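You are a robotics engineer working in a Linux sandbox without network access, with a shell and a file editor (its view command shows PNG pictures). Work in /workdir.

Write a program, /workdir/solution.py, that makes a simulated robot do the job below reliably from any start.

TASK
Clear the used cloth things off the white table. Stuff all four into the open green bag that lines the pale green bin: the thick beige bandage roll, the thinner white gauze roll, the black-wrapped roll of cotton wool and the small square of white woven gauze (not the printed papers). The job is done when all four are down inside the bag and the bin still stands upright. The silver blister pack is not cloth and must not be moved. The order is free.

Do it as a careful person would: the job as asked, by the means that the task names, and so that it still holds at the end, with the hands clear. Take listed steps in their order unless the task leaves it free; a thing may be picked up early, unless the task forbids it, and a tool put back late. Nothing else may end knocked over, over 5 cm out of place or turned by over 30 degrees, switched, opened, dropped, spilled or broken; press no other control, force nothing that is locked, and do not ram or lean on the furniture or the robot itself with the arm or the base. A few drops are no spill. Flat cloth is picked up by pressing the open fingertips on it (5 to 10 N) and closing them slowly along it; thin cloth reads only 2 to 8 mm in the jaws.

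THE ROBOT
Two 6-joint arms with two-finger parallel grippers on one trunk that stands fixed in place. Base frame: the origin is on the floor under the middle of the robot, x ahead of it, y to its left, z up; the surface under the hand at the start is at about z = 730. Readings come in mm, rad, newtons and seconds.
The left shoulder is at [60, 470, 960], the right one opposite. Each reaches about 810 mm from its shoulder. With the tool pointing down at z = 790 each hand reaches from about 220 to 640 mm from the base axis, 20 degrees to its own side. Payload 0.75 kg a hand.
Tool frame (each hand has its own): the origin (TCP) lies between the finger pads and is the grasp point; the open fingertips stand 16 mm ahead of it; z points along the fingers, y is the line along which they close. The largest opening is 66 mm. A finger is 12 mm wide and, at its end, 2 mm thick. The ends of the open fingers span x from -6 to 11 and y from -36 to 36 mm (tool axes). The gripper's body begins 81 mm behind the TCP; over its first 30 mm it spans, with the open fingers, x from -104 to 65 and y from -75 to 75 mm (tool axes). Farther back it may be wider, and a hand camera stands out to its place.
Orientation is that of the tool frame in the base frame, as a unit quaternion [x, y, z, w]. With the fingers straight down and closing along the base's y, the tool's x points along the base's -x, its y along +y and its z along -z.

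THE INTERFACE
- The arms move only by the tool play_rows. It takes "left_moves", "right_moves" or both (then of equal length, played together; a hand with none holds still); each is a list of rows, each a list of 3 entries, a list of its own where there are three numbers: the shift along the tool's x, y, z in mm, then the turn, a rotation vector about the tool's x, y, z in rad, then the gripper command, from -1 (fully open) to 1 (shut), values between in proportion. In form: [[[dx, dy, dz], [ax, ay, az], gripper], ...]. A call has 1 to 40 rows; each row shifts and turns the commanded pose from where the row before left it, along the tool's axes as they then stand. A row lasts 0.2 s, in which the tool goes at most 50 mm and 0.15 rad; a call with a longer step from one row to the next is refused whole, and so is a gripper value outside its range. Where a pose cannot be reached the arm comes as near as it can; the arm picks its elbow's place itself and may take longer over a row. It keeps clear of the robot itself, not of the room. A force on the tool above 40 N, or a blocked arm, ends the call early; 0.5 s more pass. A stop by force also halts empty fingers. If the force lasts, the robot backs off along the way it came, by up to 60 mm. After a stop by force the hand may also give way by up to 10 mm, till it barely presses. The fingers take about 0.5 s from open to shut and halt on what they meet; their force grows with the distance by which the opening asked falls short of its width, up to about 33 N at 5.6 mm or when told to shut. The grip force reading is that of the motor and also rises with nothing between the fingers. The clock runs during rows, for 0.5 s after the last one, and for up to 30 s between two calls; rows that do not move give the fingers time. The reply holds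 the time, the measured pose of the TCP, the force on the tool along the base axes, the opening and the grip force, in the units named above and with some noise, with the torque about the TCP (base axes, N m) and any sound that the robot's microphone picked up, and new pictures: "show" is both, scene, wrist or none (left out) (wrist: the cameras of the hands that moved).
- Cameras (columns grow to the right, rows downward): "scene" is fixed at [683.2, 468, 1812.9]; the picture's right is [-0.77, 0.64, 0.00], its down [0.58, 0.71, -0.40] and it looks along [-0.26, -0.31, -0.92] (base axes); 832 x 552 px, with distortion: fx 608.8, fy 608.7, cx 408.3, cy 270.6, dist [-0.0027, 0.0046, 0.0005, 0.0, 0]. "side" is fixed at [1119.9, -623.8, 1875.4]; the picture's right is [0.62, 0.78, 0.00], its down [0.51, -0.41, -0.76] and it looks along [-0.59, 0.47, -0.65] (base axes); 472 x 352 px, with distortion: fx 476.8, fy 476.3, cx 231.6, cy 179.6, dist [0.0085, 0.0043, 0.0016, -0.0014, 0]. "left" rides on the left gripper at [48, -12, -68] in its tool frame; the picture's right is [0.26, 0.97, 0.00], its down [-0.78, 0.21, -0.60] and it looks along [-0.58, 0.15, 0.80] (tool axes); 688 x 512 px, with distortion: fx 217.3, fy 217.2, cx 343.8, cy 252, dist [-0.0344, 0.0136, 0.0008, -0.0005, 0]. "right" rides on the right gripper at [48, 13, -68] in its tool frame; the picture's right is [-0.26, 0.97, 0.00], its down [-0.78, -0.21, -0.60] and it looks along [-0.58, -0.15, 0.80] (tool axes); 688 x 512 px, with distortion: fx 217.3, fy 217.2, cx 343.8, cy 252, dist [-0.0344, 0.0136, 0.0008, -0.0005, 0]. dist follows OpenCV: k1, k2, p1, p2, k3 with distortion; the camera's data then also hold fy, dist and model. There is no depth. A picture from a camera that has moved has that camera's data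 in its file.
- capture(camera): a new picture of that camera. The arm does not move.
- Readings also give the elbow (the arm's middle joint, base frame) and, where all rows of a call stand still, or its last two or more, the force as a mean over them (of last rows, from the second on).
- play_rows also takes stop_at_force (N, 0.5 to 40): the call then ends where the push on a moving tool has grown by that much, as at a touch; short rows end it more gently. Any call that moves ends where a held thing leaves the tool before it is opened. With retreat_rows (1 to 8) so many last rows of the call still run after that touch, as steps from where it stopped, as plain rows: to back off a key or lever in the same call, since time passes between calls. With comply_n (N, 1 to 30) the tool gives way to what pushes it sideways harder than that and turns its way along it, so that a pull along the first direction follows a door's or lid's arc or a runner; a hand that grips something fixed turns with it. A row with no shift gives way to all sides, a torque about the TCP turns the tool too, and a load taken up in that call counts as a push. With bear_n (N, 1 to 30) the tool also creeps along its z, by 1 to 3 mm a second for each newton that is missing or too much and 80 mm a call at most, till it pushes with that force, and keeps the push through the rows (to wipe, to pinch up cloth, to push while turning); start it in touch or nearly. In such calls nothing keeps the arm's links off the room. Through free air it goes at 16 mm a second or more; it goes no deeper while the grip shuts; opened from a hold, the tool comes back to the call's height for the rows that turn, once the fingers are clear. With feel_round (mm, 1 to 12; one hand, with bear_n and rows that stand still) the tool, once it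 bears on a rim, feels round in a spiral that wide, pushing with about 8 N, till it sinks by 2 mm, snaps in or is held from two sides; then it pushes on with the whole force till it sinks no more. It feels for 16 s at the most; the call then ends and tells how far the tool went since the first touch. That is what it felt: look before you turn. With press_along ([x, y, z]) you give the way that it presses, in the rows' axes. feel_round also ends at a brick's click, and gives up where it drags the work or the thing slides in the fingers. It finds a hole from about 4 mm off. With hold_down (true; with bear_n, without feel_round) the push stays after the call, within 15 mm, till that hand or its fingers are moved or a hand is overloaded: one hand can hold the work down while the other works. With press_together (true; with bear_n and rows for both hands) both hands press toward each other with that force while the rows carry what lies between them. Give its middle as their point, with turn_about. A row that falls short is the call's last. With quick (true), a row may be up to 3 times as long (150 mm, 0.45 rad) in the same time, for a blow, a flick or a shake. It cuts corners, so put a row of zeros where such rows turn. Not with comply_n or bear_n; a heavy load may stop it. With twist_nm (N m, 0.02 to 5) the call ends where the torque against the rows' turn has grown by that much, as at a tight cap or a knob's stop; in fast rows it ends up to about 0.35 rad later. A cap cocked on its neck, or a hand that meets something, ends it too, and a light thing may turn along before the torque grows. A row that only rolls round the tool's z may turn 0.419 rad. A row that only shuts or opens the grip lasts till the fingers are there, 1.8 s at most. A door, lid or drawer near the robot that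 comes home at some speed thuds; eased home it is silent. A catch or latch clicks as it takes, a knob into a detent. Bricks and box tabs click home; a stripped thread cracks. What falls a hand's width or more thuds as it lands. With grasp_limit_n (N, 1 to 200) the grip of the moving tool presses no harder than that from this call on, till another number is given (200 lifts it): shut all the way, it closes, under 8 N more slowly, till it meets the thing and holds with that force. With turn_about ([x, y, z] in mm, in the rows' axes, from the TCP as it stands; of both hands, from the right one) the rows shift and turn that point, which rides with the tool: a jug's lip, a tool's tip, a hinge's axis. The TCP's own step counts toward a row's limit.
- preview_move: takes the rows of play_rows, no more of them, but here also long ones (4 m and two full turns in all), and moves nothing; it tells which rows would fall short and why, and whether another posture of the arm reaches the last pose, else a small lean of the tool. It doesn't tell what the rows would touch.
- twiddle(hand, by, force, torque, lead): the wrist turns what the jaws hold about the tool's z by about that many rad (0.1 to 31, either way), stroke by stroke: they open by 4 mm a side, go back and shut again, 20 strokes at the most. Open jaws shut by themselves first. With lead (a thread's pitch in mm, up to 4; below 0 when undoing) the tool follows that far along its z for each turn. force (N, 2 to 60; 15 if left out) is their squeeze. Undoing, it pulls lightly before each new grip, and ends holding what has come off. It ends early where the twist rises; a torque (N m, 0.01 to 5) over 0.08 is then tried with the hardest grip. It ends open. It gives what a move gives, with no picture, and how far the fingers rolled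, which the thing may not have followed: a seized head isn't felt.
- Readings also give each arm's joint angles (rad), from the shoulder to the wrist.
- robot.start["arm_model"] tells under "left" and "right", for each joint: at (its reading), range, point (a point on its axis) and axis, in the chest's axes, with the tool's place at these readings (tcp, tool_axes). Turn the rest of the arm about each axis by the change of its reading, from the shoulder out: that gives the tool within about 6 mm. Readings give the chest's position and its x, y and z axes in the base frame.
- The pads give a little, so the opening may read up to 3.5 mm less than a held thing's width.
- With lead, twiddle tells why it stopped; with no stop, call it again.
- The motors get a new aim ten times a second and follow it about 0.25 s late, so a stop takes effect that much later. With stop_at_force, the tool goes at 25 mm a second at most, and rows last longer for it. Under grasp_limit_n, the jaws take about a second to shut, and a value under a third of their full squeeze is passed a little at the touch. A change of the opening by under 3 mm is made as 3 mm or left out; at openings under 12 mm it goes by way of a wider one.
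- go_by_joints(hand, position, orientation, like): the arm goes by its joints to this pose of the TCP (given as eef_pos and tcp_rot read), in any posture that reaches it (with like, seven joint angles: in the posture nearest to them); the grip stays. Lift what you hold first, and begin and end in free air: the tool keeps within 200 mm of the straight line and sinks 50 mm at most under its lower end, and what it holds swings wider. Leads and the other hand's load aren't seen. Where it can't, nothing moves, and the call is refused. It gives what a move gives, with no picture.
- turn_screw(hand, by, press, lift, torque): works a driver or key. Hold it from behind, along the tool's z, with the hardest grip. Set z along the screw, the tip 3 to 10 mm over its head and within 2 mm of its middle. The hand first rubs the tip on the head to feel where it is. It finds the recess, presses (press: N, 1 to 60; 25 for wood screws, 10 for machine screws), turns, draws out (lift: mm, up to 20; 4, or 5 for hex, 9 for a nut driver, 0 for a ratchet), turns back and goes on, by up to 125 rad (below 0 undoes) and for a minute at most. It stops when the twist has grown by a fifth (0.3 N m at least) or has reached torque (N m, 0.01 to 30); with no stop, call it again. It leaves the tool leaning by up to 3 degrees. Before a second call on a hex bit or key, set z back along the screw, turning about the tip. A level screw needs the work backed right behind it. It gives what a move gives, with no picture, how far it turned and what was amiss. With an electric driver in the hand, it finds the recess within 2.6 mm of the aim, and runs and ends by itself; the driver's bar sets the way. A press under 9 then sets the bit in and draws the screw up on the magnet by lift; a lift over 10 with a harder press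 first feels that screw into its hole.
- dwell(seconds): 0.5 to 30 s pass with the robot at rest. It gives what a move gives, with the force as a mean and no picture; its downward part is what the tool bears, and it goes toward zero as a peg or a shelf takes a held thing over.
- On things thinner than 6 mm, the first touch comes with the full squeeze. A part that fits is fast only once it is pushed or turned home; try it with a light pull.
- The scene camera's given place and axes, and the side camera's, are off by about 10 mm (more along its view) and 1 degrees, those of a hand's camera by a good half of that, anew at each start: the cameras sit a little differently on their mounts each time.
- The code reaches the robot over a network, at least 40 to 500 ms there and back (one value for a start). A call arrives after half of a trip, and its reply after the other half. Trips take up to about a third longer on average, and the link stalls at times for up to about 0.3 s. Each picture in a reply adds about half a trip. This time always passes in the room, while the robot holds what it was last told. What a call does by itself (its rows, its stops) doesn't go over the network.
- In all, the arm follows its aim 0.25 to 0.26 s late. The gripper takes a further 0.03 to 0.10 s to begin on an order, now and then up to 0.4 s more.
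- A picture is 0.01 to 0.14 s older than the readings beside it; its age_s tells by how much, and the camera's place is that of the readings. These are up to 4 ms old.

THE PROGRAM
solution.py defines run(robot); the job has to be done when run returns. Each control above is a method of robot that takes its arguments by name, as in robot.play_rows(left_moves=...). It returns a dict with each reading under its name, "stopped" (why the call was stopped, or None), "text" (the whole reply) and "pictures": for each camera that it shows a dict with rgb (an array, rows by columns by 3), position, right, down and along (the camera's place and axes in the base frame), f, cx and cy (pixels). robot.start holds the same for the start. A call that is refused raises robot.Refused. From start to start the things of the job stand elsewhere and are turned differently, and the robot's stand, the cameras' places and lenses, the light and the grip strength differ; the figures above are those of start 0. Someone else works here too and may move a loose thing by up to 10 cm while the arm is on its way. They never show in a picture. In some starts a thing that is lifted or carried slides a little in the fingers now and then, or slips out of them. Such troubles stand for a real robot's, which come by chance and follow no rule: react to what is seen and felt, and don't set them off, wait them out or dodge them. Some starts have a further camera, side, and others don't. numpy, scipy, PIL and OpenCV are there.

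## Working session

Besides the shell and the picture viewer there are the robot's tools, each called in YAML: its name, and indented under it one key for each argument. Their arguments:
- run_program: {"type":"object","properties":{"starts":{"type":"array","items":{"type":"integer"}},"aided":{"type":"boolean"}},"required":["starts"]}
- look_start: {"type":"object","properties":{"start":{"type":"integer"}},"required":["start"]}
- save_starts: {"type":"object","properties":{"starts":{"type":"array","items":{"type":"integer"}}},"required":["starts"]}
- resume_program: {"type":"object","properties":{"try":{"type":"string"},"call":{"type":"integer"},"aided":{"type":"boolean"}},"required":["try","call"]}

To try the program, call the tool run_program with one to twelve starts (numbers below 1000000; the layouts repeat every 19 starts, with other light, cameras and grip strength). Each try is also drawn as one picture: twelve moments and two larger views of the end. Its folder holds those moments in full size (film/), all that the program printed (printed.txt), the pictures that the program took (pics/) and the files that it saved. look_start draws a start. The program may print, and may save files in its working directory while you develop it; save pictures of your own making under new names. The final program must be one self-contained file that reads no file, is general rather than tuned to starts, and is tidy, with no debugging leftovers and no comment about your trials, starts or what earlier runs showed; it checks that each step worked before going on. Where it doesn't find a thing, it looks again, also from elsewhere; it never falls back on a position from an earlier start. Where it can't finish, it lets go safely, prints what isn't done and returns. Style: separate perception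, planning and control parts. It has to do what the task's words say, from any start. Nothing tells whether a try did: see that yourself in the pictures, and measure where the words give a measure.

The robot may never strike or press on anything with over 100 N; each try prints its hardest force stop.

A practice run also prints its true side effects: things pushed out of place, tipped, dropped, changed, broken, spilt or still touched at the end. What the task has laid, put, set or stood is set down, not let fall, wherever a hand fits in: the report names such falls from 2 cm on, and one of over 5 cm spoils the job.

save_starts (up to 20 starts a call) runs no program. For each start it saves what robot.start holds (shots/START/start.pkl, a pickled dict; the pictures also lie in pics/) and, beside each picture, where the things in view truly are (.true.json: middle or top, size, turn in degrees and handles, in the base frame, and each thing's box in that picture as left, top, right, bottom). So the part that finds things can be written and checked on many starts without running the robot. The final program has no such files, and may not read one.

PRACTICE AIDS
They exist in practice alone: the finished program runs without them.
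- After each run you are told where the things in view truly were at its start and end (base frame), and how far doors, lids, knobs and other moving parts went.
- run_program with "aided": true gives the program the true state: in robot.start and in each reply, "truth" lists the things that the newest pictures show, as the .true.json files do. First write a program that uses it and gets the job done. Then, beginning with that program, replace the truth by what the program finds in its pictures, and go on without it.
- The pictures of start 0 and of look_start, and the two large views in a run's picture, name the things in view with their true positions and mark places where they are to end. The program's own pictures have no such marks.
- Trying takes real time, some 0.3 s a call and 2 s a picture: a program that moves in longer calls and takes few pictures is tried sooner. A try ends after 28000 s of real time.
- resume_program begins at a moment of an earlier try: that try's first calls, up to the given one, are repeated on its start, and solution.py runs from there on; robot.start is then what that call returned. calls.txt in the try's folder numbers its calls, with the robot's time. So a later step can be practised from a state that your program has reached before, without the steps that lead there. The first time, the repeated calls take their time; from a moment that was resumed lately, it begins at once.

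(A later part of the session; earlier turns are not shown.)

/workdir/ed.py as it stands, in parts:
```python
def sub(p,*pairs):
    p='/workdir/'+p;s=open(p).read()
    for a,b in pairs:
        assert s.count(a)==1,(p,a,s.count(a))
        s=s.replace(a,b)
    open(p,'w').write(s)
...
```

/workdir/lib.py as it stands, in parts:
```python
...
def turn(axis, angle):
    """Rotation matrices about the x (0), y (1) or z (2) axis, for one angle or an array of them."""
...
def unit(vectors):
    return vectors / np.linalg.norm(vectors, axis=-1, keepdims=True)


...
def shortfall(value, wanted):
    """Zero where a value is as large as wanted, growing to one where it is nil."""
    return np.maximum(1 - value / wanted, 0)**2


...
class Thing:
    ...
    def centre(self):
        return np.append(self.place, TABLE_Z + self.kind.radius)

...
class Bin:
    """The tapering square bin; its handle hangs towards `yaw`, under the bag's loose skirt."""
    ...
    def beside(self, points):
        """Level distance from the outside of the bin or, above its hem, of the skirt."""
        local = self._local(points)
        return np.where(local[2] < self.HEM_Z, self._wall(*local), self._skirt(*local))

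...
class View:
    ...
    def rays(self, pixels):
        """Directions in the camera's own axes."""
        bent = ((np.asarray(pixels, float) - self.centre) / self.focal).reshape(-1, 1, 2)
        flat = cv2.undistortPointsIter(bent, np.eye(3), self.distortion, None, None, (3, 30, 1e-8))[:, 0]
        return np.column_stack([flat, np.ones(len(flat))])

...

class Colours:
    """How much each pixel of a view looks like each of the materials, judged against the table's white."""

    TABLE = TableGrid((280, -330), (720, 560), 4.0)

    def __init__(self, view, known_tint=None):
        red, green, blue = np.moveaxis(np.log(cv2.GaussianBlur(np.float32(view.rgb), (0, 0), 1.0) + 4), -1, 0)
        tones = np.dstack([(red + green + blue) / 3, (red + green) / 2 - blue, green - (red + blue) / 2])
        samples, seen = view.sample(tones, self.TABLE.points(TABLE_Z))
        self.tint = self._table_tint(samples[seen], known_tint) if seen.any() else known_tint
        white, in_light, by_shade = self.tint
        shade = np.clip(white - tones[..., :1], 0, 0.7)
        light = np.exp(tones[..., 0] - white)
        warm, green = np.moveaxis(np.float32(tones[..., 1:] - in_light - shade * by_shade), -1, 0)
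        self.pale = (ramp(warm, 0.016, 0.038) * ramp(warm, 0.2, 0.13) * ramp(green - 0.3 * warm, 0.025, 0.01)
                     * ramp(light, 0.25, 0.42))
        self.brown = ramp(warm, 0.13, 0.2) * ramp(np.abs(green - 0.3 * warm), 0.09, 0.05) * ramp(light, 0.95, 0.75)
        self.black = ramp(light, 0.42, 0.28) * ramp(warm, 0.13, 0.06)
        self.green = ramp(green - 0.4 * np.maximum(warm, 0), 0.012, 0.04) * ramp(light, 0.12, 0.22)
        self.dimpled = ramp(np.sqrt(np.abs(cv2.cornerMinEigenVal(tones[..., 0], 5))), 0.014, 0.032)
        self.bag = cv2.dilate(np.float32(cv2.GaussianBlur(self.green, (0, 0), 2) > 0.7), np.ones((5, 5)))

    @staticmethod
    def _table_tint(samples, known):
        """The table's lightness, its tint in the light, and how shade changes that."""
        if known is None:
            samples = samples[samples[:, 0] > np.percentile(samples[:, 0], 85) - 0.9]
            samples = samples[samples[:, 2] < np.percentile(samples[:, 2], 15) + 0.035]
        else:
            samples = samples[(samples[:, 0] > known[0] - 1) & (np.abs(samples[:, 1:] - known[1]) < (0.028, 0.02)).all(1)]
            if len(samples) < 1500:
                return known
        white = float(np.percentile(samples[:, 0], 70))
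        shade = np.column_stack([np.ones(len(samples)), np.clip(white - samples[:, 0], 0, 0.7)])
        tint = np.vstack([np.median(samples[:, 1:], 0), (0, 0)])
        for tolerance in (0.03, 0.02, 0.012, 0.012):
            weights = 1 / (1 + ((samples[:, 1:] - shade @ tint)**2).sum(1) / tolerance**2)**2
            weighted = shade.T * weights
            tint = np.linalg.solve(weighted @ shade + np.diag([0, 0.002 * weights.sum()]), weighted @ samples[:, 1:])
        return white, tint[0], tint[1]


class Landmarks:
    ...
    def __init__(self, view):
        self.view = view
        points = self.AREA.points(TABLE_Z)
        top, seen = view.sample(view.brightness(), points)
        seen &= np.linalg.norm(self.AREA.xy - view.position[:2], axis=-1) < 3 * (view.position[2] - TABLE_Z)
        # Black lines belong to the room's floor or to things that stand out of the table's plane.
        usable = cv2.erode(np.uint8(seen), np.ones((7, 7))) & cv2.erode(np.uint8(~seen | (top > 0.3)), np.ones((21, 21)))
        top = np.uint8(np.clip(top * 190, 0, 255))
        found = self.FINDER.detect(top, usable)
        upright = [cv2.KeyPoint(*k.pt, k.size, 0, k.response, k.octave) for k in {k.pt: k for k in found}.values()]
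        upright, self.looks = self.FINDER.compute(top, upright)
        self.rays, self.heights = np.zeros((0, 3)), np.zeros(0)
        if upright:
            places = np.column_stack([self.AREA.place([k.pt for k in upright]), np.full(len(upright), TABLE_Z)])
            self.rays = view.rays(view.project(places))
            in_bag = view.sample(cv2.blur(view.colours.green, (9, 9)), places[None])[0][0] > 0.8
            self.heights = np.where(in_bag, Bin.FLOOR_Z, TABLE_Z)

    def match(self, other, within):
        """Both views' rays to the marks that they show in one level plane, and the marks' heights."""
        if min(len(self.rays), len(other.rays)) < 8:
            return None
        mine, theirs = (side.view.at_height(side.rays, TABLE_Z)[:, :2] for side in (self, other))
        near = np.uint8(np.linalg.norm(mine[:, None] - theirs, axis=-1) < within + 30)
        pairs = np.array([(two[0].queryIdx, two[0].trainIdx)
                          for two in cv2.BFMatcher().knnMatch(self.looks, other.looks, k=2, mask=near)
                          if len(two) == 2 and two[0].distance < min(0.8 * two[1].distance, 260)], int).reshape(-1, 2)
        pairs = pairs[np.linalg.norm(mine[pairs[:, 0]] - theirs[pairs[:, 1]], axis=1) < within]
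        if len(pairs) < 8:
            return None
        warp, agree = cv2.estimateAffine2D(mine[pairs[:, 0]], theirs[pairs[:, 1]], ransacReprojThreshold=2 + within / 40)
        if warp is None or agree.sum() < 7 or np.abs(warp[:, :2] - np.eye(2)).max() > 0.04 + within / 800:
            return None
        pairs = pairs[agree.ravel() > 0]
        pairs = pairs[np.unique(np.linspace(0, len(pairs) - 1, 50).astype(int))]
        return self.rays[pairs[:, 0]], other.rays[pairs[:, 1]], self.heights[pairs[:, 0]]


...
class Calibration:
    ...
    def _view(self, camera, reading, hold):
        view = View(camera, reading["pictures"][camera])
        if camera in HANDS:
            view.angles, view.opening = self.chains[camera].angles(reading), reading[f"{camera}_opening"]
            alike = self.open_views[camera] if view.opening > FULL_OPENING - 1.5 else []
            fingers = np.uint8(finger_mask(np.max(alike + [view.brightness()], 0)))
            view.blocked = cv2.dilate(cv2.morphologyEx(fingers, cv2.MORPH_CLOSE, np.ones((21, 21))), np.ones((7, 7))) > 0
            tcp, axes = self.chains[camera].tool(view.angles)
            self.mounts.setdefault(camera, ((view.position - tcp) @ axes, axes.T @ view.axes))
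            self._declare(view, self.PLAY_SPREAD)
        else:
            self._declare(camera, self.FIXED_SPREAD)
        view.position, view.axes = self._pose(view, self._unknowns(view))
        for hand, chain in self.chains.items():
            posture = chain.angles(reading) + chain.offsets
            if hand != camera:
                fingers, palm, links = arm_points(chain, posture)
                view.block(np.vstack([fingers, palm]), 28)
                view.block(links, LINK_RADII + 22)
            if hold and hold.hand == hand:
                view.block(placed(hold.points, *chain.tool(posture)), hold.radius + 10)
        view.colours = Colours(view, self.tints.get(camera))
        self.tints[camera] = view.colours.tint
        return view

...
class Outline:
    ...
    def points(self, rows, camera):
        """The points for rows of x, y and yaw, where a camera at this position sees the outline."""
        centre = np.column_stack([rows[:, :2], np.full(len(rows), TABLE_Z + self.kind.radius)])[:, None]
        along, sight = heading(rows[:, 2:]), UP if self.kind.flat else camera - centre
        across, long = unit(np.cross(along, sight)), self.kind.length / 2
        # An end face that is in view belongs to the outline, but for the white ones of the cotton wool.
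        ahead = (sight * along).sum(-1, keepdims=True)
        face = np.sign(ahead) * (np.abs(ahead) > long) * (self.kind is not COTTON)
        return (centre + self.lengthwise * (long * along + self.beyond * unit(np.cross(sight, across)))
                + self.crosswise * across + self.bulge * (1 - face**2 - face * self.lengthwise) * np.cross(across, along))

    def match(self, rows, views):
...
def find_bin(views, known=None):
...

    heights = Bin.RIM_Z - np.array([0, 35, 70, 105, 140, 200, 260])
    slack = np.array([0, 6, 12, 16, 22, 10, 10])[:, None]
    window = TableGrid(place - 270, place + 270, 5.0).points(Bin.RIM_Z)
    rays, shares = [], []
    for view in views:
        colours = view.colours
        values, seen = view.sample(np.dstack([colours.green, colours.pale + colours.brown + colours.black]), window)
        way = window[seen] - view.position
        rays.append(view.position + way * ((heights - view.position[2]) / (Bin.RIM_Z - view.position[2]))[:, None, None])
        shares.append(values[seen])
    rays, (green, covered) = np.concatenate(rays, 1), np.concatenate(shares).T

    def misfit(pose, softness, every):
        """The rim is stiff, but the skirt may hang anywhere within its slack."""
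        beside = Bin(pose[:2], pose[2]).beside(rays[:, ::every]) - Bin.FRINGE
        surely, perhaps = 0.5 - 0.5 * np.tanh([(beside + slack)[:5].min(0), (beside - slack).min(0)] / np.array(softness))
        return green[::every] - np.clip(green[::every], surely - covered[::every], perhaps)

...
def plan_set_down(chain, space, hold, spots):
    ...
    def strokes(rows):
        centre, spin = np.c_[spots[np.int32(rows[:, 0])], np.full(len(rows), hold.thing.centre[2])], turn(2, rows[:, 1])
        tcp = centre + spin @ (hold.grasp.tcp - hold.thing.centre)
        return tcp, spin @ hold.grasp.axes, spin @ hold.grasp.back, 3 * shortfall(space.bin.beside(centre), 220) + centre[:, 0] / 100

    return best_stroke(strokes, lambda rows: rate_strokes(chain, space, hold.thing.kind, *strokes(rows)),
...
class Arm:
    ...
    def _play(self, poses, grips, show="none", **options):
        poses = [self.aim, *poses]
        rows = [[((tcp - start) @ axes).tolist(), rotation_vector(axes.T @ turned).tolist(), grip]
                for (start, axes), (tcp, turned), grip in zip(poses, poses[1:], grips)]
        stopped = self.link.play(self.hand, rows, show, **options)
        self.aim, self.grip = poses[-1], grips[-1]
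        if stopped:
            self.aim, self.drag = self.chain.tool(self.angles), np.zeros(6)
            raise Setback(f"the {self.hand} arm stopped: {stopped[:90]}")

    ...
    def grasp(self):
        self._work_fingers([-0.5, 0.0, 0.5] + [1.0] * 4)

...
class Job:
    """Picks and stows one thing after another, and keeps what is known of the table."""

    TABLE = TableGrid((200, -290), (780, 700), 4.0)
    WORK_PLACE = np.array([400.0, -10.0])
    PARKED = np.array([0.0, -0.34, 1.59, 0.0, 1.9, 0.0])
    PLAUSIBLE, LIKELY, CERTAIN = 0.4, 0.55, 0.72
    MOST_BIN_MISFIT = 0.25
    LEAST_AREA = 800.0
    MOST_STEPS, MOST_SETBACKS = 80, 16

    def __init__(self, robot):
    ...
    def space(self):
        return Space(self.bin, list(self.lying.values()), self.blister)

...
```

```bash
cd /workdir && export OMP_NUM_THREADS=1; cat > /tmp/e6.py <<'E'
import sys; sys.path.insert(0,'/workdir')
from ed import *
sub('src/2_calib.py',
('''            samples = samples[(samples[:, 0] > known[0] - 1) & (np.abs(samples[:, 1:] - known[1]) < (0.028, 0.02)).all(1)]
''','''            alike = (np.abs(samples[:, 1:] - known[1]) < (0.028, 0.02)).all(1)
            samples = samples[alike & (samples[:, 0] > known[0] - 1)]
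'''),
('''        usable = cv2.erode(np.uint8(seen), np.ones((7, 7))) & cv2.erode(np.uint8(~seen | (top > 0.3)), np.ones((21, 21)))
''','''        usable = np.uint8(~grown(~seen, 7) & ~grown(seen & (top <= 0.3), 21))
'''),
('''        warp, agree = cv2.estimateAffine2D(mine[pairs[:, 0]], theirs[pairs[:, 1]], ransacReprojThreshold=2 + within / 40)
''','''        warp, agree = cv2.estimateAffine2D(mine[pairs[:, 0]], theirs[pairs[:, 1]],
                                           ransacReprojThreshold=2 + within / 40)
'''),
('''            view.blocked = cv2.dilate(cv2.morphologyEx(fingers, cv2.MORPH_CLOSE, np.ones((21, 21))), np.ones((7, 7))) > 0
''','''            view.blocked = grown(cv2.morphologyEx(fingers, cv2.MORPH_CLOSE, np.ones((21, 21))), 7)
'''),
('''        self.bag = cv2.dilate(np.float32(cv2.GaussianBlur(self.green, (0, 0), 2) > 0.7), np.ones((5, 5)))
''','''        self.bag = np.float32(grown(cv2.GaussianBlur(self.green, (0, 0), 2) > 0.7, 5))
'''),
('''class Colours:''','''def grown(mask, size):
    return cv2.dilate(np.uint8(mask), np.ones((size, size))) > 0


class Colours:'''))
sub('src/4_find.py',
('''        return (centre + self.lengthwise * (long * along + self.beyond * unit(np.cross(sight, across)))
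                + self.crosswise * across + self.bulge * (1 - face**2 - face * self.lengthwise) * np.cross(across, along))
''','''        forward = self.bulge * (1 - face**2 - face * self.lengthwise)
        return (centre + self.lengthwise * (long * along + self.beyond * unit(np.cross(sight, across)))
                + self.crosswise * across + forward * np.cross(across, along))
'''),
('''        way = window[seen] - view.position
        rays.append(view.position + way * ((heights - view.position[2]) / (Bin.RIM_Z - view.position[2]))[:, None, None])
''','''        stretch = (heights - view.position[2]) / (Bin.RIM_Z - view.position[2])
        rays.append(view.position + (window[seen] - view.position) * stretch[:, None, None])
'''),
('''        surely, perhaps = 0.5 - 0.5 * np.tanh([(beside + slack)[:5].min(0), (beside - slack).min(0)] / np.array(softness))
''','''        bounds = np.array([(beside + slack)[:5].min(0), (beside - slack).min(0)])
        surely, perhaps = 0.5 - 0.5 * np.tanh(bounds / softness)
'''))
sub('src/6_plan.py',
('''        centre, spin = np.c_[spots[np.int32(rows[:, 0])], np.full(len(rows), hold.thing.centre[2])], turn(2, rows[:, 1])
''','''        centre = np.column_stack([spots[np.int32(rows[:, 0])], np.full(len(rows), hold.thing.centre[2])])
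        spin = turn(2, rows[:, 1])
'''),
('''        return tcp, spin @ hold.grasp.axes, spin @ hold.grasp.back, 3 * shortfall(space.bin.beside(centre), 220) + centre[:, 0] / 100
''','''        awkwardness = 3 * shortfall(space.bin.beside(centre), 220) + centre[:, 0] / 100
        return tcp, spin @ hold.grasp.axes, spin @ hold.grasp.back, awkwardness
'''))
sub('src/7_control.py',('{stopped[:90]}',"{stopped.split(';')[0]}"))
sub('src/8_task.py',('(200, -290)','(200, -240)'))
E
python3 /tmp/e6.py; python3 build.py dev.py; awk 'length>120' lib.py; grep -h -o 'gauze sF[^|]*' runs/012_*/trace.txt | sed 's/.* s0/0/' | sort | head -20 | tr '\n' ';'
```

```text
0.55 e[-4.3 -7.3];0.56 e[159.8  -0.2];0.57 e[10.2 -7.1];0.61 e[ 2.  -5.3];0.61 e[ 5.6 -4.4];0.62 e[ 2.1 -9.4];0.65 e[ 7.8 -6.3];0.69 e[ 3.2 -7.5];0.71 e[ 1.3 -5.9];0.71 e[ 3.8 -5.9];0.72 e[ 3.  -7.8];0.72 e[ 6.9 -5.1];0.73 e[-0.5 -3.9];0.74 e[-0.5 -3.5];0.75 e[ 1.7 -4.7];0.75 e[ 7.8 -6.9];0.75 e[-2.2 -3.1];0.76 e[-3.3 -4.7];0.77 e[ 1.9 -9.7];0.78 e[ 5.5 -4. ] ;
```

run_program:
  starts: [1000,1001,1002,1003,1004,1005,1006,1007,1008,1009,1010,1011]

```text
start 1000: the program ran to its end; ended at 426 s after 122 calls; force stops 0; side effects: none; picture: runs/013_start1000/film.png
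truly, at the start (base frame, mm): blister pack middle [450.0, -98.0, 732.0], turned -162.0 degrees; crepe bandage middle [509.0, 80.0, 750.0]; waste bin middle [432.0, 369.0, 861.0], turned 52.0 degrees; gauze bandage middle [370.0, 80.0, 745.0]; cotton wool roll middle [500.0, -29.0, 747.0]; gauze swab middle [370.0, -40.0, 731.0], its own corners [[350.0, -85.0, 731.0], [415.0, -60.0, 731.0], [390.0, 5.0, 731.0], [325.0, -20.0, 731.0]], 100% lying open; hand gel pump bottle pump middle [362.0, -525.0, 928.0], slid to -0.0 (shut 0.0, open 13.0); lid middle [360.0, -620.0, 940.0], turned 100.0 degrees; lid middle [455.0, -490.0, 859.0], turned 80.0 degrees; bin liner middle [433.0, 371.0, 875.0]; hand gel pump bottle middle [360.0, -515.0, 818.0], turned 100.0 degrees; water bottle middle [360.0, -620.0, 836.0], turned 100.0 degrees; medicine bottle middle [455.0, -490.0, 798.0], turned 80.0 degrees; rubber stamp middle [350.0, -425.0, 769.0], turned 80.0 degrees; tumbler middle [450.0, -600.0, 776.0], turned 0.0 degrees
truly, at the end (base frame, mm): blister pack middle [450.0, -98.0, 732.0], turned -162.0 degrees; crepe bandage middle [413.0, 336.0, 754.0]; waste bin middle [432.0, 369.0, 861.0], turned 52.0 degrees; gauze bandage middle [444.0, 408.0, 750.0]; cotton wool roll middle [456.0, 373.0, 772.0]; gauze swab middle [420.0, 392.0, 737.0], its own corners [[393.0, 366.0, 735.0], [439.0, 359.0, 739.0], [452.0, 404.0, 735.0], [396.0, 425.0, 737.0]], 65% lying open; hand gel pump bottle pump middle [362.0, -525.0, 928.0], slid to -0.0 (shut 0.0, open 13.0); lid middle [360.0, -620.0, 940.0], turned 100.0 degrees; bin liner middle [431.0, 373.0, 874.0]; lid middle [455.0, -490.0, 859.0], turned 80.0 degrees; bin handle middle [521.0, 501.0, 891.0], turned to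 -0.0 degrees (shut 0.0, open 220.0); hand gel pump bottle middle [360.0, -515.0, 818.0], turned 100.0 degrees; water bottle middle [360.0, -620.0, 836.0], turned 100.0 degrees; medicine bottle middle [455.0, -490.0, 798.0], turned 80.0 degrees; rubber stamp middle [350.0, -425.0, 769.0], turned 80.0 degrees; tumbler middle [450.0, -600.0, 776.0], turned 0.0 degrees
truly, parts that move: hand gel pump bottle pump slides from 0 (shut) to 13 (open) mm: -0 at the start, -0 to -0 on the way, -0 at the end; bin handle turns from 0 (shut) to 220 (open) degrees: -0 at the start, -0 to -0 on the way, -0 at the end; Monday lid turns from 0 (shut) to 125 (open) degrees: -0 at the start, -0 to -0 on the way, -0 at the end; Tuesday lid turns from 0 (shut) to 125 (open) degrees: -0 at the start, -0 to -0 on the way, -0 at the end; tweezer arm turns from 0 (shut) to 2 (open) degrees: -0 at the start, -0 to -0 on the way, -0 at the end; Wednesday lid turns from 0 (shut) to 125 (open) degrees: -0 at the start, -0 to -0 on the way, -0 at the end; Thursday lid turns from 0 (shut) to 125 (open) degrees: -0 at the start, -0 to -0 on the way, -0 at the end; Friday lid turns from 0 (shut) to 125 (open) degrees: -0 at the start, -0 to -0 on the way, -0 at the end
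All four things are in the bag.

start 1001: the program ran to its end; ended at 415 s after 124 calls; force stops 0; side effects: none; picture: runs/013_start1001/film.png
truly, at the start (base frame, mm): blister pack middle [421.0, -130.0, 732.0], turned 2.0 degrees; crepe bandage middle [509.0, 80.0, 750.0]; waste bin middle [392.0, 350.0, 861.0], turned -87.0 degrees; gauze bandage middle [370.0, 80.0, 745.0]; cotton wool roll middle [500.0, -29.0, 747.0]; gauze swab middle [370.0, -40.0, 731.0], its own corners [[350.0, -85.0, 731.0], [415.0, -60.0, 731.0], [390.0, 5.0, 731.0], [325.0, -20.0, 731.0]], 100% lying open; hand gel pump bottle pump middle [362.0, -525.0, 928.0], slid to -0.0 (shut 0.0, open 13.0); lid middle [360.0, -620.0, 940.0], turned 100.0 degrees; bin handle middle [411.0, 192.0, 891.0], turned to -0.0 degrees (shut 0.0, open 220.0); lid middle [455.0, -490.0, 859.0], turned 80.0 degrees; bin liner middle [392.0, 348.0, 875.0]; hand gel pump bottle middle [360.0, -515.0, 818.0], turned 100.0 degrees; water bottle middle [360.0, -620.0, 836.0], turned 100.0 degrees; medicine bottle middle [455.0, -490.0, 798.0], turned 80.0 degrees; rubber stamp middle [350.0, -425.0, 769.0], turned 80.0 degrees; tumbler middle [450.0, -600.0, 776.0], turned 0.0 degrees
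truly, at the end (base frame, mm): blister pack middle [421.0, -130.0, 732.0], turned 2.0 degrees; crepe bandage middle [412.0, 308.0, 776.0]; waste bin middle [392.0, 350.0, 861.0], turned -87.0 degrees; gauze bandage middle [391.0, 389.0, 749.0]; cotton wool roll middle [395.0, 364.0, 772.0]; gauze swab middle [401.0, 342.0, 738.0], its own corners [[383.0, 305.0, 740.0], [439.0, 332.0, 744.0], [409.0, 379.0, 736.0], [363.0, 353.0, 744.0]], 73% lying open; hand gel pump bottle pump middle [362.0, -525.0, 928.0], slid to -0.0 (shut 0.0, open 13.0); lid middle [360.0, -620.0, 940.0], turned 100.0 degrees; bin liner middle [390.0, 353.0, 875.0]; lid middle [455.0, -490.0, 859.0], turned 80.0 degrees; hand gel pump bottle middle [360.0, -515.0, 818.0], turned 100.0 degrees; water bottle middle [360.0, -620.0, 836.0], turned 100.0 degrees; medicine bottle middle [455.0, -490.0, 798.0], turned 80.0 degrees; rubber stamp middle [350.0, -425.0, 769.0], turned 80.0 degrees; bin handle middle [411.0, 192.0, 891.0], turned to -0.0 degrees (shut 0.0, open 220.0); tumbler middle [450.0, -600.0, 776.0], turned 0.0 degrees
truly, parts that move: hand gel pump bottle pump slides from 0 (shut) to 13 (open) mm: -0 at the start, -0 to -0 on the way, -0 at the end; bin handle turns from 0 (shut) to 220 (open) degrees: -0 at the start, -0 to -0 on the way, -0 at the end; Monday lid turns from 0 (shut) to 125 (open) degrees: -0 at the start, -0 to -0 on the way, -0 at the end; Tuesday lid turns from 0 (shut) to 125 (open) degrees: -0 at the start, -0 to -0 on the way, -0 at the end; tweezer arm turns from 0 (shut) to 2 (open) degrees: -0 at the start, -0 to -0 on the way, -0 at the end; Wednesday lid turns from 0 (shut) to 125 (open) degrees: -0 at the start, -0 to -0 on the way, -0 at the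 end; Thursday lid turns from 0 (shut) to 125 (open) degrees: -0 at the start, -0 to -0 on the way, -0 at the end; Friday lid turns from 0 (shut) to 125 (open) degrees: -0 at the start, -0 to -0 on the way, -0 at the end
All four things are in the bag.

start 1002: the simulator could not run this start; take another

start 1003: the program ran to its end; ended at 431 s after 123 calls; force stops 0; side effects: none; picture: runs/013_start1003/film.png
truly, at the start (base frame, mm): blister pack middle [508.0, -224.0, 732.0], turned 177.0 degrees; crepe bandage middle [509.0, 80.0, 750.0]; waste bin middle [416.0, 379.0, 861.0], turned 28.0 degrees; gauze bandage middle [370.0, 80.0, 745.0]; cotton wool roll middle [500.0, -29.0, 747.0]; gauze swab middle [370.0, -40.0, 731.0], its own corners [[350.0, -85.0, 731.0], [415.0, -60.0, 731.0], [390.0, 5.0, 731.0], [325.0, -20.0, 731.0]], 100% lying open; hand gel pump bottle pump middle [362.0, -525.0, 928.0], slid to -0.0 (shut 0.0, open 13.0); lid middle [360.0, -620.0, 940.0], turned 100.0 degrees; bin liner middle [418.0, 380.0, 875.0]; lid middle [455.0, -490.0, 859.0], turned 80.0 degrees; hand gel pump bottle middle [360.0, -515.0, 818.0], turned 100.0 degrees; water bottle middle [360.0, -620.0, 836.0], turned 100.0 degrees; medicine bottle middle [455.0, -490.0, 798.0], turned 80.0 degrees; rubber stamp middle [350.0, -425.0, 769.0], turned 80.0 degrees; bin handle middle [551.0, 463.0, 891.0], turned to -0.0 degrees (shut 0.0, open 220.0); tumbler middle [450.0, -600.0, 776.0], turned 0.0 degrees
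truly, at the end (base frame, mm): blister pack middle [508.0, -224.0, 732.0], turned 177.0 degrees; crepe bandage middle [429.0, 413.0, 756.0]; waste bin middle [416.0, 379.0, 861.0], turned 28.0 degrees; gauze bandage middle [447.0, 352.0, 749.0]; cotton wool roll middle [414.0, 384.0, 779.0]; gauze swab middle [430.0, 315.0, 751.0], its own corners [[397.0, 298.0, 754.0], [432.0, 310.0, 788.0], [459.0, 328.0, 742.0], [414.0, 343.0, 736.0]], 39% lying open; hand gel pump bottle pump middle [362.0, -525.0, 928.0], slid to -0.0 (shut 0.0, open 13.0); lid middle [360.0, -620.0, 940.0], turned 100.0 degrees; bin liner middle [420.0, 386.0, 875.0]; lid middle [455.0, -490.0, 859.0], turned 80.0 degrees; hand gel pump bottle middle [360.0, -515.0, 818.0], turned 100.0 degrees; water bottle middle [360.0, -620.0, 836.0], turned 100.0 degrees; bin handle middle [551.0, 463.0, 891.0], turned to -0.0 degrees (shut 0.0, open 220.0); medicine bottle middle [455.0, -490.0, 798.0], turned 80.0 degrees; rubber stamp middle [350.0, -425.0, 769.0], turned 80.0 degrees; tumbler middle [450.0, -600.0, 776.0], turned 0.0 degrees
truly, parts that move: hand gel pump bottle pump slides from 0 (shut) to 13 (open) mm: -0 at the start, -0 to -0 on the way, -0 at the end; bin handle turns from 0 (shut) to 220 (open) degrees: -0 at the start, -0 to -0 on the way, -0 at the end; Monday lid turns from 0 (shut) to 125 (open) degrees: -0 at the start, -0 to -0 on the way, -0 at the end; Tuesday lid turns from 0 (shut) to 125 (open) degrees: -0 at the start, -0 to -0 on the way, -0 at the end; tweezer arm turns from 0 (shut) to 2 (open) degrees: -0 at the start, -0 to -0 on the way, -0 at the end; Wednesday lid turns from 0 (shut) to 125 (open) degrees: -0 at the start, -0 to -0 on the way, -0 at the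 end; Thursday lid turns from 0 (shut) to 125 (open) degrees: -0 at the start, -0 to -0 on the way, -0 at the end; Friday lid turns from 0 (shut) to 125 (open) degrees: -0 at the start, -0 to -0 on the way, -0 at the end
All four things are in the bag.

start 1004: the simulator could not run this start; take another

start 1005: the program ran to its end; ended at 485 s after 134 calls; force stops 0; side effects: none; picture: runs/013_start1005/film.png
truly, at the start (base frame, mm): blister pack middle [556.0, -101.0, 732.0], turned 122.0 degrees; crepe bandage middle [509.0, 80.0, 750.0]; waste bin middle [474.0, 377.0, 861.0], turned 161.0 degrees; gauze bandage middle [370.0, 80.0, 745.0]; cotton wool roll middle [500.0, -29.0, 747.0]; gauze swab middle [370.0, -40.0, 731.0], its own corners [[350.0, -85.0, 731.0], [415.0, -60.0, 731.0], [390.0, 5.0, 731.0], [325.0, -20.0, 731.0]], 100% lying open; hand gel pump bottle pump middle [362.0, -525.0, 928.0], slid to -0.0 (shut 0.0, open 13.0); lid middle [360.0, -620.0, 940.0], turned 100.0 degrees; bin handle middle [320.0, 419.0, 891.0], turned to -0.0 degrees (shut 0.0, open 220.0); lid middle [455.0, -490.0, 859.0], turned 80.0 degrees; bin liner middle [472.0, 378.0, 875.0]; hand gel pump bottle middle [360.0, -515.0, 818.0], turned 100.0 degrees; water bottle middle [360.0, -620.0, 836.0], turned 100.0 degrees; medicine bottle middle [455.0, -490.0, 798.0], turned 80.0 degrees; rubber stamp middle [350.0, -425.0, 769.0], turned 80.0 degrees; tumbler middle [450.0, -600.0, 776.0], turned 0.0 degrees
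truly, at the end (base frame, mm): blister pack middle [556.0, -101.0, 732.0], turned 122.0 degrees; crepe bandage middle [467.0, 343.0, 755.0]; waste bin middle [474.0, 377.0, 861.0], turned 161.0 degrees; gauze bandage middle [430.0, 426.0, 766.0]; cotton wool roll middle [476.0, 393.0, 752.0]; gauze swab middle [501.0, 352.0, 738.0], its own corners [[538.0, 344.0, 737.0], [518.0, 387.0, 748.0], [473.0, 373.0, 738.0], [486.0, 314.0, 742.0]], 68% lying open; hand gel pump bottle pump middle [362.0, -525.0, 928.0], slid to -0.0 (shut 0.0, open 13.0); lid middle [360.0, -620.0, 940.0], turned 100.0 degrees; bin handle middle [320.0, 419.0, 891.0], turned to -0.0 degrees (shut 0.0, open 220.0); lid middle [455.0, -490.0, 859.0], turned 80.0 degrees; bin liner middle [475.0, 375.0, 875.0]; hand gel pump bottle middle [360.0, -515.0, 818.0], turned 100.0 degrees; water bottle middle [360.0, -620.0, 836.0], turned 100.0 degrees; medicine bottle middle [455.0, -490.0, 798.0], turned 80.0 degrees; rubber stamp middle [350.0, -425.0, 769.0], turned 80.0 degrees; tumbler middle [450.0, -600.0, 776.0], turned 0.0 degrees
truly, parts that move: hand gel pump bottle pump slides from 0 (shut) to 13 (open) mm: -0 at the start, -0 to -0 on the way, -0 at the end; bin handle turns from 0 (shut) to 220 (open) degrees: -0 at the start, -0 to -0 on the way, -0 at the end; Monday lid turns from 0 (shut) to 125 (open) degrees: -0 at the start, -0 to -0 on the way, -0 at the end; Tuesday lid turns from 0 (shut) to 125 (open) degrees: -0 at the start, -0 to -0 on the way, -0 at the end; tweezer arm turns from 0 (shut) to 2 (open) degrees: -0 at the start, -0 to -0 on the way, -0 at the end; Wednesday lid turns from 0 (shut) to 125 (open) degrees: -0 at the start, -0 to -0 on the way, -0 at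 the end; Thursday lid turns from 0 (shut) to 125 (open) degrees: -0 at the start, -0 to -0 on the way, -0 at the end; Friday lid turns from 0 (shut) to 125 (open) degrees: -0 at the start, -0 to -0 on the way, -0 at the end
All four things are in the bag.

start 1006: the program ran to its end; ended at 467 s after 147 calls; force stops 0; side effects: none; picture: runs/013_start1006/film.png
truly, at the start (base frame, mm): blister pack middle [533.0, -98.0, 732.0], turned -95.0 degrees; crepe bandage middle [559.0, 80.0, 750.0]; waste bin middle [444.0, 279.0, 861.0], turned 81.0 degrees; gauze bandage middle [420.0, 80.0, 745.0]; cotton wool roll middle [550.0, -29.0, 747.0]; gauze swab middle [420.0, -40.0, 731.0], its own corners [[400.0, -85.0, 731.0], [465.0, -60.0, 731.0], [440.0, 5.0, 731.0], [375.0, -20.0, 731.0]], 100% lying open; hand gel pump bottle pump middle [412.0, -525.0, 928.0], slid to -0.0 (shut 0.0, open 13.0); lid middle [410.0, -620.0, 940.0], turned 100.0 degrees; bin liner middle [444.0, 281.0, 875.0]; lid middle [505.0, -490.0, 859.0], turned 80.0 degrees; hand gel pump bottle middle [410.0, -515.0, 818.0], turned 100.0 degrees; water bottle middle [410.0, -620.0, 836.0], turned 100.0 degrees; bin handle middle [457.0, 438.0, 891.0], turned to -0.0 degrees (shut 0.0, open 220.0); rubber stamp middle [400.0, -425.0, 769.0], turned 80.0 degrees; medicine bottle middle [505.0, -490.0, 798.0], turned 80.0 degrees
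truly, at the end (base frame, mm): blister pack middle [533.0, -98.0, 732.0], turned -95.0 degrees; crepe bandage middle [472.0, 301.0, 774.0]; waste bin middle [444.0, 279.0, 861.0], turned 81.0 degrees; gauze bandage middle [488.0, 236.0, 751.0]; cotton wool roll middle [442.0, 279.0, 753.0]; gauze swab middle [423.0, 263.0, 738.0], its own corners [[404.0, 275.0, 737.0], [426.0, 222.0, 736.0], [446.0, 285.0, 735.0], [401.0, 286.0, 750.0]], 47% lying open; hand gel pump bottle pump middle [412.0, -525.0, 928.0], slid to -0.0 (shut 0.0, open 13.0); lid middle [410.0, -620.0, 940.0], turned 100.0 degrees; bin handle middle [457.0, 438.0, 891.0], turned to -0.0 degrees (shut 0.0, open 220.0); bin liner middle [453.0, 282.0, 876.0]; lid middle [505.0, -490.0, 859.0], turned 80.0 degrees; hand gel pump bottle middle [410.0, -515.0, 818.0], turned 100.0 degrees; water bottle middle [410.0, -620.0, 836.0], turned 100.0 degrees; rubber stamp middle [400.0, -425.0, 769.0], turned 80.0 degrees; medicine bottle middle [505.0, -490.0, 798.0], turned 80.0 degrees
truly, parts that move: hand gel pump bottle pump slides from 0 (shut) to 13 (open) mm: -0 at the start, -0 to -0 on the way, -0 at the end; bin handle turns from 0 (shut) to 220 (open) degrees: -0 at the start, -0 to -0 on the way, -0 at the end; Monday lid turns from 0 (shut) to 125 (open) degrees: -0 at the start, -0 to -0 on the way, -0 at the end; tweezer arm turns from 0 (shut) to 2 (open) degrees: -0 at the start, -0 to -0 on the way, -0 at the end; Tuesday lid turns from 0 (shut) to 125 (open) degrees: -0 at the start, -0 to -0 on the way, -0 at the end; Wednesday lid turns from 0 (shut) to 125 (open) degrees: -0 at the start, -0 to -0 on the way, -0 at the end; Thursday lid turns from 0 (shut) to 125 (open) degrees: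 -0 at the start, -0 to -0 on the way, -0 at the end; Friday lid turns from 0 (shut) to 125 (open) degrees: -0 at the start, -0 to -0 on the way, -0 at the end
All four things are in the bag.

start 1007: the program ran to its end; ended at 446 s after 125 calls; force stops 0; side effects: none; picture: runs/013_start1007/film.png
truly, at the start (base frame, mm): blister pack middle [523.0, -186.0, 732.0], turned -150.0 degrees; crepe bandage middle [459.0, 30.0, 750.0]; waste bin middle [407.0, 331.0, 861.0], turned -47.0 degrees; gauze bandage middle [320.0, 30.0, 745.0]; cotton wool roll middle [450.0, -79.0, 747.0]; gauze swab middle [320.0, -90.0, 731.0], its own corners [[300.0, -135.0, 731.0], [365.0, -110.0, 731.0], [340.0, -45.0, 731.0], [275.0, -70.0, 731.0]], 100% lying open; hand gel pump bottle pump middle [312.0, -575.0, 928.0], slid to -0.0 (shut 0.0, open 13.0); lid middle [310.0, -670.0, 940.0], turned 100.0 degrees; lid middle [405.0, -540.0, 859.0], turned 80.0 degrees; bin liner middle [409.0, 329.0, 875.0]; hand gel pump bottle middle [310.0, -565.0, 818.0], turned 100.0 degrees; bin handle middle [523.0, 222.0, 891.0], turned to -0.0 degrees (shut 0.0, open 220.0); medicine bottle middle [405.0, -540.0, 798.0], turned 80.0 degrees; water bottle middle [310.0, -670.0, 836.0], turned 100.0 degrees; rubber stamp middle [300.0, -475.0, 769.0], turned 80.0 degrees; inspection card middle [405.0, -435.0, 730.0], its own corners [[352.0, -478.0, 730.0], [462.0, -472.0, 730.0], [458.0, -392.0, 730.0], [348.0, -398.0, 730.0]], 100% lying open
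truly, at the end (base frame, mm): blister pack middle [523.0, -186.0, 732.0], turned -150.0 degrees; crepe bandage middle [437.0, 374.0, 757.0]; waste bin middle [407.0, 331.0, 861.0], turned -47.0 degrees; gauze bandage middle [410.0, 314.0, 749.0]; cotton wool roll middle [435.0, 335.0, 774.0]; gauze swab middle [393.0, 357.0, 745.0], its own corners [[385.0, 324.0, 738.0], [405.0, 339.0, 774.0], [420.0, 379.0, 735.0], [371.0, 375.0, 741.0]], 44% lying open; hand gel pump bottle pump middle [312.0, -575.0, 928.0], slid to -0.0 (shut 0.0, open 13.0); lid middle [310.0, -670.0, 940.0], turned 100.0 degrees; lid middle [405.0, -540.0, 859.0], turned 80.0 degrees; bin liner middle [417.0, 333.0, 877.0]; hand gel pump bottle middle [310.0, -565.0, 818.0], turned 100.0 degrees; medicine bottle middle [405.0, -540.0, 798.0], turned 80.0 degrees; water bottle middle [310.0, -670.0, 836.0], turned 100.0 degrees; rubber stamp middle [300.0, -475.0, 769.0], turned 80.0 degrees; bin handle middle [523.0, 222.0, 891.0], turned to -0.0 degrees (shut 0.0, open 220.0); inspection card middle [405.0, -435.0, 730.0], its own corners [[352.0, -478.0, 730.0], [462.0, -472.0, 730.0], [458.0, -392.0, 730.0], [348.0, -398.0, 730.0]], 100% lying open
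truly, parts that move: hand gel pump bottle pump slides from 0 (shut) to 13 (open) mm: -0 at the start, -0 to -0 on the way, -0 at the end; bin handle turns from 0 (shut) to 220 (open) degrees: -0 at the start, -0 to -0 on the way, -0 at the end; Monday lid turns from 0 (shut) to 125 (open) degrees: -0 at the start, -0 to -0 on the way, -0 at the end; Tuesday lid turns from 0 (shut) to 125 (open) degrees: -0 at the start, -0 to -0 on the way, -0 at the end; tweezer arm turns from 0 (shut) to 2 (open) degrees: -0 at the start, -0 to -0 on the way, -0 at the end; Wednesday lid turns from 0 (shut) to 125 (open) degrees: -0 at the start, -0 to -0 on the way, -0 at the end; Thursday lid turns from 0 (shut) to 125 (open) degrees: -0 at the start, -0 to -0 on the way, -0 at the end; Friday lid turns from 0 (shut) to 125 (open) degrees: -0 at the start, -0 to -0 on the way, -0 at the end
All four things are in the bag.

start 1008: the program ran to its end; ended at 383 s after 120 calls; force stops 0; side effects: none; picture: runs/013_start1008/film.png
truly, at the start (base frame, mm): blister pack middle [441.0, -115.0, 732.0], turned 85.0 degrees; crepe bandage middle [509.0, 80.0, 750.0]; waste bin middle [445.0, 374.0, 861.0], turned -104.0 degrees; gauze bandage middle [370.0, 80.0, 745.0]; cotton wool roll middle [500.0, -29.0, 747.0]; gauze swab middle [370.0, -40.0, 731.0], its own corners [[350.0, -85.0, 731.0], [415.0, -60.0, 731.0], [390.0, 5.0, 731.0], [325.0, -20.0, 731.0]], 100% lying open; hand gel pump bottle pump middle [362.0, -525.0, 928.0], slid to -0.0 (shut 0.0, open 13.0); lid middle [360.0, -620.0, 940.0], turned 100.0 degrees; bin handle middle [417.0, 217.0, 891.0], turned to -0.0 degrees (shut 0.0, open 220.0); lid middle [455.0, -490.0,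 859.0], turned 80.0 degrees; hand gel pump bottle middle [360.0, -515.0, 818.0], turned 100.0 degrees; bin liner middle [444.0, 372.0, 875.0]; water bottle middle [360.0, -620.0, 836.0], turned 100.0 degrees; medicine bottle middle [455.0, -490.0, 798.0], turned 80.0 degrees; rubber stamp middle [350.0, -425.0, 769.0], turned 80.0 degrees; tumbler middle [450.0, -600.0, 776.0], turned 0.0 degrees
truly, at the end (base frame, mm): blister pack middle [441.0, -115.0, 732.0], turned 85.0 degrees; crepe bandage middle [452.0, 349.0, 754.0]; waste bin middle [445.0, 374.0, 861.0], turned -104.0 degrees; gauze bandage middle [389.0, 378.0, 751.0]; cotton wool roll middle [453.0, 403.0, 758.0]; gauze swab middle [402.0, 418.0, 739.0], its own corners [[440.0, 407.0, 741.0], [414.0, 460.0, 740.0], [370.0, 420.0, 744.0], [394.0, 379.0, 735.0]], 69% lying open; hand gel pump bottle pump middle [362.0, -525.0, 928.0], slid to -0.0 (shut 0.0, open 13.0); lid middle [360.0, -620.0, 940.0], turned 100.0 degrees; bin liner middle [437.0, 376.0, 877.0]; lid middle [455.0, -490.0, 859.0], turned 80.0 degrees; hand gel pump bottle middle [360.0, -515.0, 818.0], turned 100.0 degrees; water bottle middle [360.0, -620.0, 836.0], turned 100.0 degrees; bin handle middle [417.0, 217.0, 891.0], turned to -0.0 degrees (shut 0.0, open 220.0); medicine bottle middle [455.0, -490.0, 798.0], turned 80.0 degrees; rubber stamp middle [350.0, -425.0, 769.0], turned 80.0 degrees; tumbler middle [450.0, -600.0, 776.0], turned 0.0 degrees
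truly, parts that move: hand gel pump bottle pump slides from 0 (shut) to 13 (open) mm: -0 at the start, -0 to -0 on the way, -0 at the end; bin handle turns from 0 (shut) to 220 (open) degrees: -0 at the start, -0 to -0 on the way, -0 at the end; Monday lid turns from 0 (shut) to 125 (open) degrees: -0 at the start, -0 to -0 on the way, -0 at the end; Tuesday lid turns from 0 (shut) to 125 (open) degrees: -0 at the start, -0 to -0 on the way, -0 at the end; tweezer arm turns from 0 (shut) to 2 (open) degrees: -0 at the start, -0 to -0 on the way, -0 at the end; Wednesday lid turns from 0 (shut) to 125 (open) degrees: -0 at the start, -0 to -0 on the way, -0 at the end; Thursday lid turns from 0 (shut) to 125 (open) degrees: -0 at the start, -0 to -0 on the way, -0 at the end; Friday lid turns from 0 (shut) to 125 (open) degrees: -0 at the start, -0 to -0 on the way, -0 at the end
All four things are in the bag.

start 1009: the simulator could not run this start; take another

start 1010: the program did not end by itself; ended at 382 s after 121 calls; force stops 0; side effects: none; picture: runs/013_start1010/film.png
truly, at the start (base frame, mm): blister pack middle [465.0, -138.0, 732.0], turned 2.0 degrees; crepe bandage middle [459.0, 30.0, 750.0]; waste bin middle [414.0, 229.0, 861.0], turned 69.0 degrees; gauze bandage middle [320.0, 30.0, 745.0]; cotton wool roll middle [450.0, -79.0, 747.0]; gauze swab middle [320.0, -90.0, 731.0], its own corners [[300.0, -135.0, 731.0], [365.0, -110.0, 731.0], [340.0, -45.0, 731.0], [275.0, -70.0, 731.0]], 100% lying open; hand gel pump bottle pump middle [312.0, -575.0, 928.0], slid to -0.0 (shut 0.0, open 13.0); lid middle [310.0, -670.0, 940.0], turned 100.0 degrees; lid middle [405.0, -540.0, 859.0], turned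 80.0 degrees; bin liner middle [415.0, 231.0, 875.0]; hand gel pump bottle middle [310.0, -565.0, 818.0], turned 100.0 degrees; medicine bottle middle [405.0, -540.0, 798.0], turned 80.0 degrees; bin handle middle [461.0, 381.0, 891.0], turned to -0.0 degrees (shut 0.0, open 220.0); water bottle middle [310.0, -670.0, 836.0], turned 100.0 degrees; rubber stamp middle [300.0, -475.0, 769.0], turned 80.0 degrees; inspection card middle [405.0, -435.0, 730.0], its own corners [[352.0, -478.0, 730.0], [462.0, -472.0, 730.0], [458.0, -392.0, 730.0], [348.0, -398.0, 730.0]], 100% lying open
truly, at the end (base frame, mm): blister pack middle [465.0, -138.0, 732.0], turned 2.0 degrees; crepe bandage middle [459.0, 30.0, 750.0]; waste bin middle [414.0, 229.0, 861.0], turned 69.0 degrees; gauze bandage middle [361.0, 254.0, 749.0]; cotton wool roll middle [409.0, 240.0, 754.0]; gauze swab middle [411.0, 209.0, 739.0], its own corners [[389.0, 183.0, 752.0], [445.0, 183.0, 740.0], [426.0, 236.0, 736.0], [381.0, 235.0, 744.0]], 62% lying open; bin liner middle [413.0, 231.0, 875.0]; hand gel pump bottle pump middle [312.0, -575.0, 928.0], slid to -0.0 (shut 0.0, open 13.0); lid middle [310.0, -670.0, 940.0], turned 100.0 degrees; plaster strip middle [618.0, 222.0, 731.0], its own corners [[575.0, 156.0, 731.0], [661.0, 156.0, 731.0], [661.0, 288.0, 731.0], [575.0, 288.0, 730.0]], 100% lying open; Monday lid middle [522.0, -272.0, 754.0], turned to -0.0 degrees (shut 0.0, open 125.0); clear plastic bag middle [643.0, 218.0, 732.0]; Tuesday lid middle [548.0, -271.0, 754.0], turned to -0.0 degrees (shut 0.0, open 125.0); contents list middle [335.0, -295.0, 731.0], its own corners [[288.0, -372.0, 730.0], [393.0, -365.0, 730.0], [382.0, -218.0, 730.0], [278.0, -225.0, 731.0]],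 100% lying open; Wednesday lid middle [574.0, -270.0, 754.0], turned to -0.0 degrees (shut 0.0, open 125.0); lid middle [405.0, -540.0, 859.0], turned 80.0 degrees
truly, parts that move: hand gel pump bottle pump slides from 0 (shut) to 13 (open) mm: -0 at the start, -0 to -0 on the way, -0 at the end; bin handle turns from 0 (shut) to 220 (open) degrees: -0 at the start, -0 to -0 on the way, -0 at the end; Monday lid turns from 0 (shut) to 125 (open) degrees: -0 at the start, -0 to -0 on the way, -0 at the end; Tuesday lid turns from 0 (shut) to 125 (open) degrees: -0 at the start, -0 to -0 on the way, -0 at the end; tweezer arm turns from 0 (shut) to 2 (open) degrees: -0 at the start, -0 to -0 on the way, -0 at the end; Wednesday lid turns from 0 (shut) to 125 (open) degrees: -0 at the start, -0 to -0 on the way, -0 at the end; Thursday lid turns from 0 (shut) to 125 (open) degrees: -0 at the start, -0 to -0 on the way, -0 at the end; Friday lid turns from 0 (shut) to 125 (open) degrees: -0 at the start, -0 to -0 on the way, -0 at the end

start 1011: the program ran to its end; ended at 444 s after 120 calls; force stops 0; side effects: none; picture: runs/013_start1011/film.png
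truly, at the start (base frame, mm): blister pack middle [623.0, -149.0, 732.0], turned 179.0 degrees; crepe bandage middle [509.0, 80.0, 750.0]; waste bin middle [470.0, 323.0, 861.0], turned 4.0 degrees; gauze bandage middle [370.0, 80.0, 745.0]; cotton wool roll middle [500.0, -29.0, 747.0]; gauze swab middle [370.0, -40.0, 731.0], its own corners [[350.0, -85.0, 731.0], [415.0, -60.0, 731.0], [390.0, 5.0, 731.0], [325.0, -20.0, 731.0]], 100% lying open; hand gel pump bottle pump middle [362.0, -525.0, 928.0], slid to -0.0 (shut 0.0, open 13.0); lid middle [360.0, -620.0, 940.0], turned 100.0 degrees; lid middle [455.0, -490.0, 859.0], turned 80.0 degrees; hand gel pump bottle middle [360.0, -515.0, 818.0], turned 100.0 degrees; bin liner middle [472.0, 323.0, 875.0]; water bottle middle [360.0, -620.0, 836.0], turned 100.0 degrees; medicine bottle middle [455.0, -490.0, 798.0], turned 80.0 degrees; rubber stamp middle [350.0, -425.0, 769.0], turned 80.0 degrees; tumbler middle [450.0, -600.0, 776.0], turned 0.0 degrees
truly, at the end (base frame, mm): blister pack middle [623.0, -149.0, 732.0], turned 179.0 degrees; crepe bandage middle [477.0, 349.0, 754.0]; waste bin middle [470.0, 323.0, 861.0], turned 4.0 degrees; gauze bandage middle [480.0, 301.0, 749.0]; cotton wool roll middle [504.0, 295.0, 774.0]; gauze swab middle [436.0, 335.0, 739.0], its own corners [[456.0, 367.0, 736.0], [412.0, 361.0, 736.0], [414.0, 317.0, 735.0], [464.0, 305.0, 738.0]], 60% lying open; hand gel pump bottle pump middle [362.0, -525.0, 928.0], slid to -0.0 (shut 0.0, open 13.0); lid middle [360.0, -620.0, 940.0], turned 100.0 degrees; lid middle [455.0, -490.0, 859.0], turned 80.0 degrees; hand gel pump bottle middle [360.0, -515.0, 818.0], turned 100.0 degrees; bin liner middle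 [470.0, 326.0, 875.0]; water bottle middle [360.0, -620.0, 836.0], turned 100.0 degrees; medicine bottle middle [455.0, -490.0, 798.0], turned 80.0 degrees; rubber stamp middle [350.0, -425.0, 769.0], turned 80.0 degrees; tumbler middle [450.0, -600.0, 776.0], turned 0.0 degrees
truly, parts that move: hand gel pump bottle pump slides from 0 (shut) to 13 (open) mm: -0 at the start, -0 to -0 on the way, -0 at the end; bin handle turns from 0 (shut) to 220 (open) degrees: -0 at the start, -0 to -0 on the way, -0 at the end; Monday lid turns from 0 (shut) to 125 (open) degrees: -0 at the start, -0 to -0 on the way, -0 at the end; Tuesday lid turns from 0 (shut) to 125 (open) degrees: -0 at the start, -0 to -0 on the way, -0 at the end; tweezer arm turns from 0 (shut) to 2 (open) degrees: -0 at the start, -0 to -0 on the way, -0 at the end; Wednesday lid turns from 0 (shut) to 125 (open) degrees: -0 at the start, -0 to -0 on the way, -0 at the end; Thursday lid turns from 0 (shut) to 125 (open) degrees: -0 at the start, -0 to -0 on the way, -0 at the end; Friday lid turns from 0 (shut) to 125 (open) degrees: -0 at the start, -0 to -0 on the way, -0 at the end
All four things are in the bag.
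```

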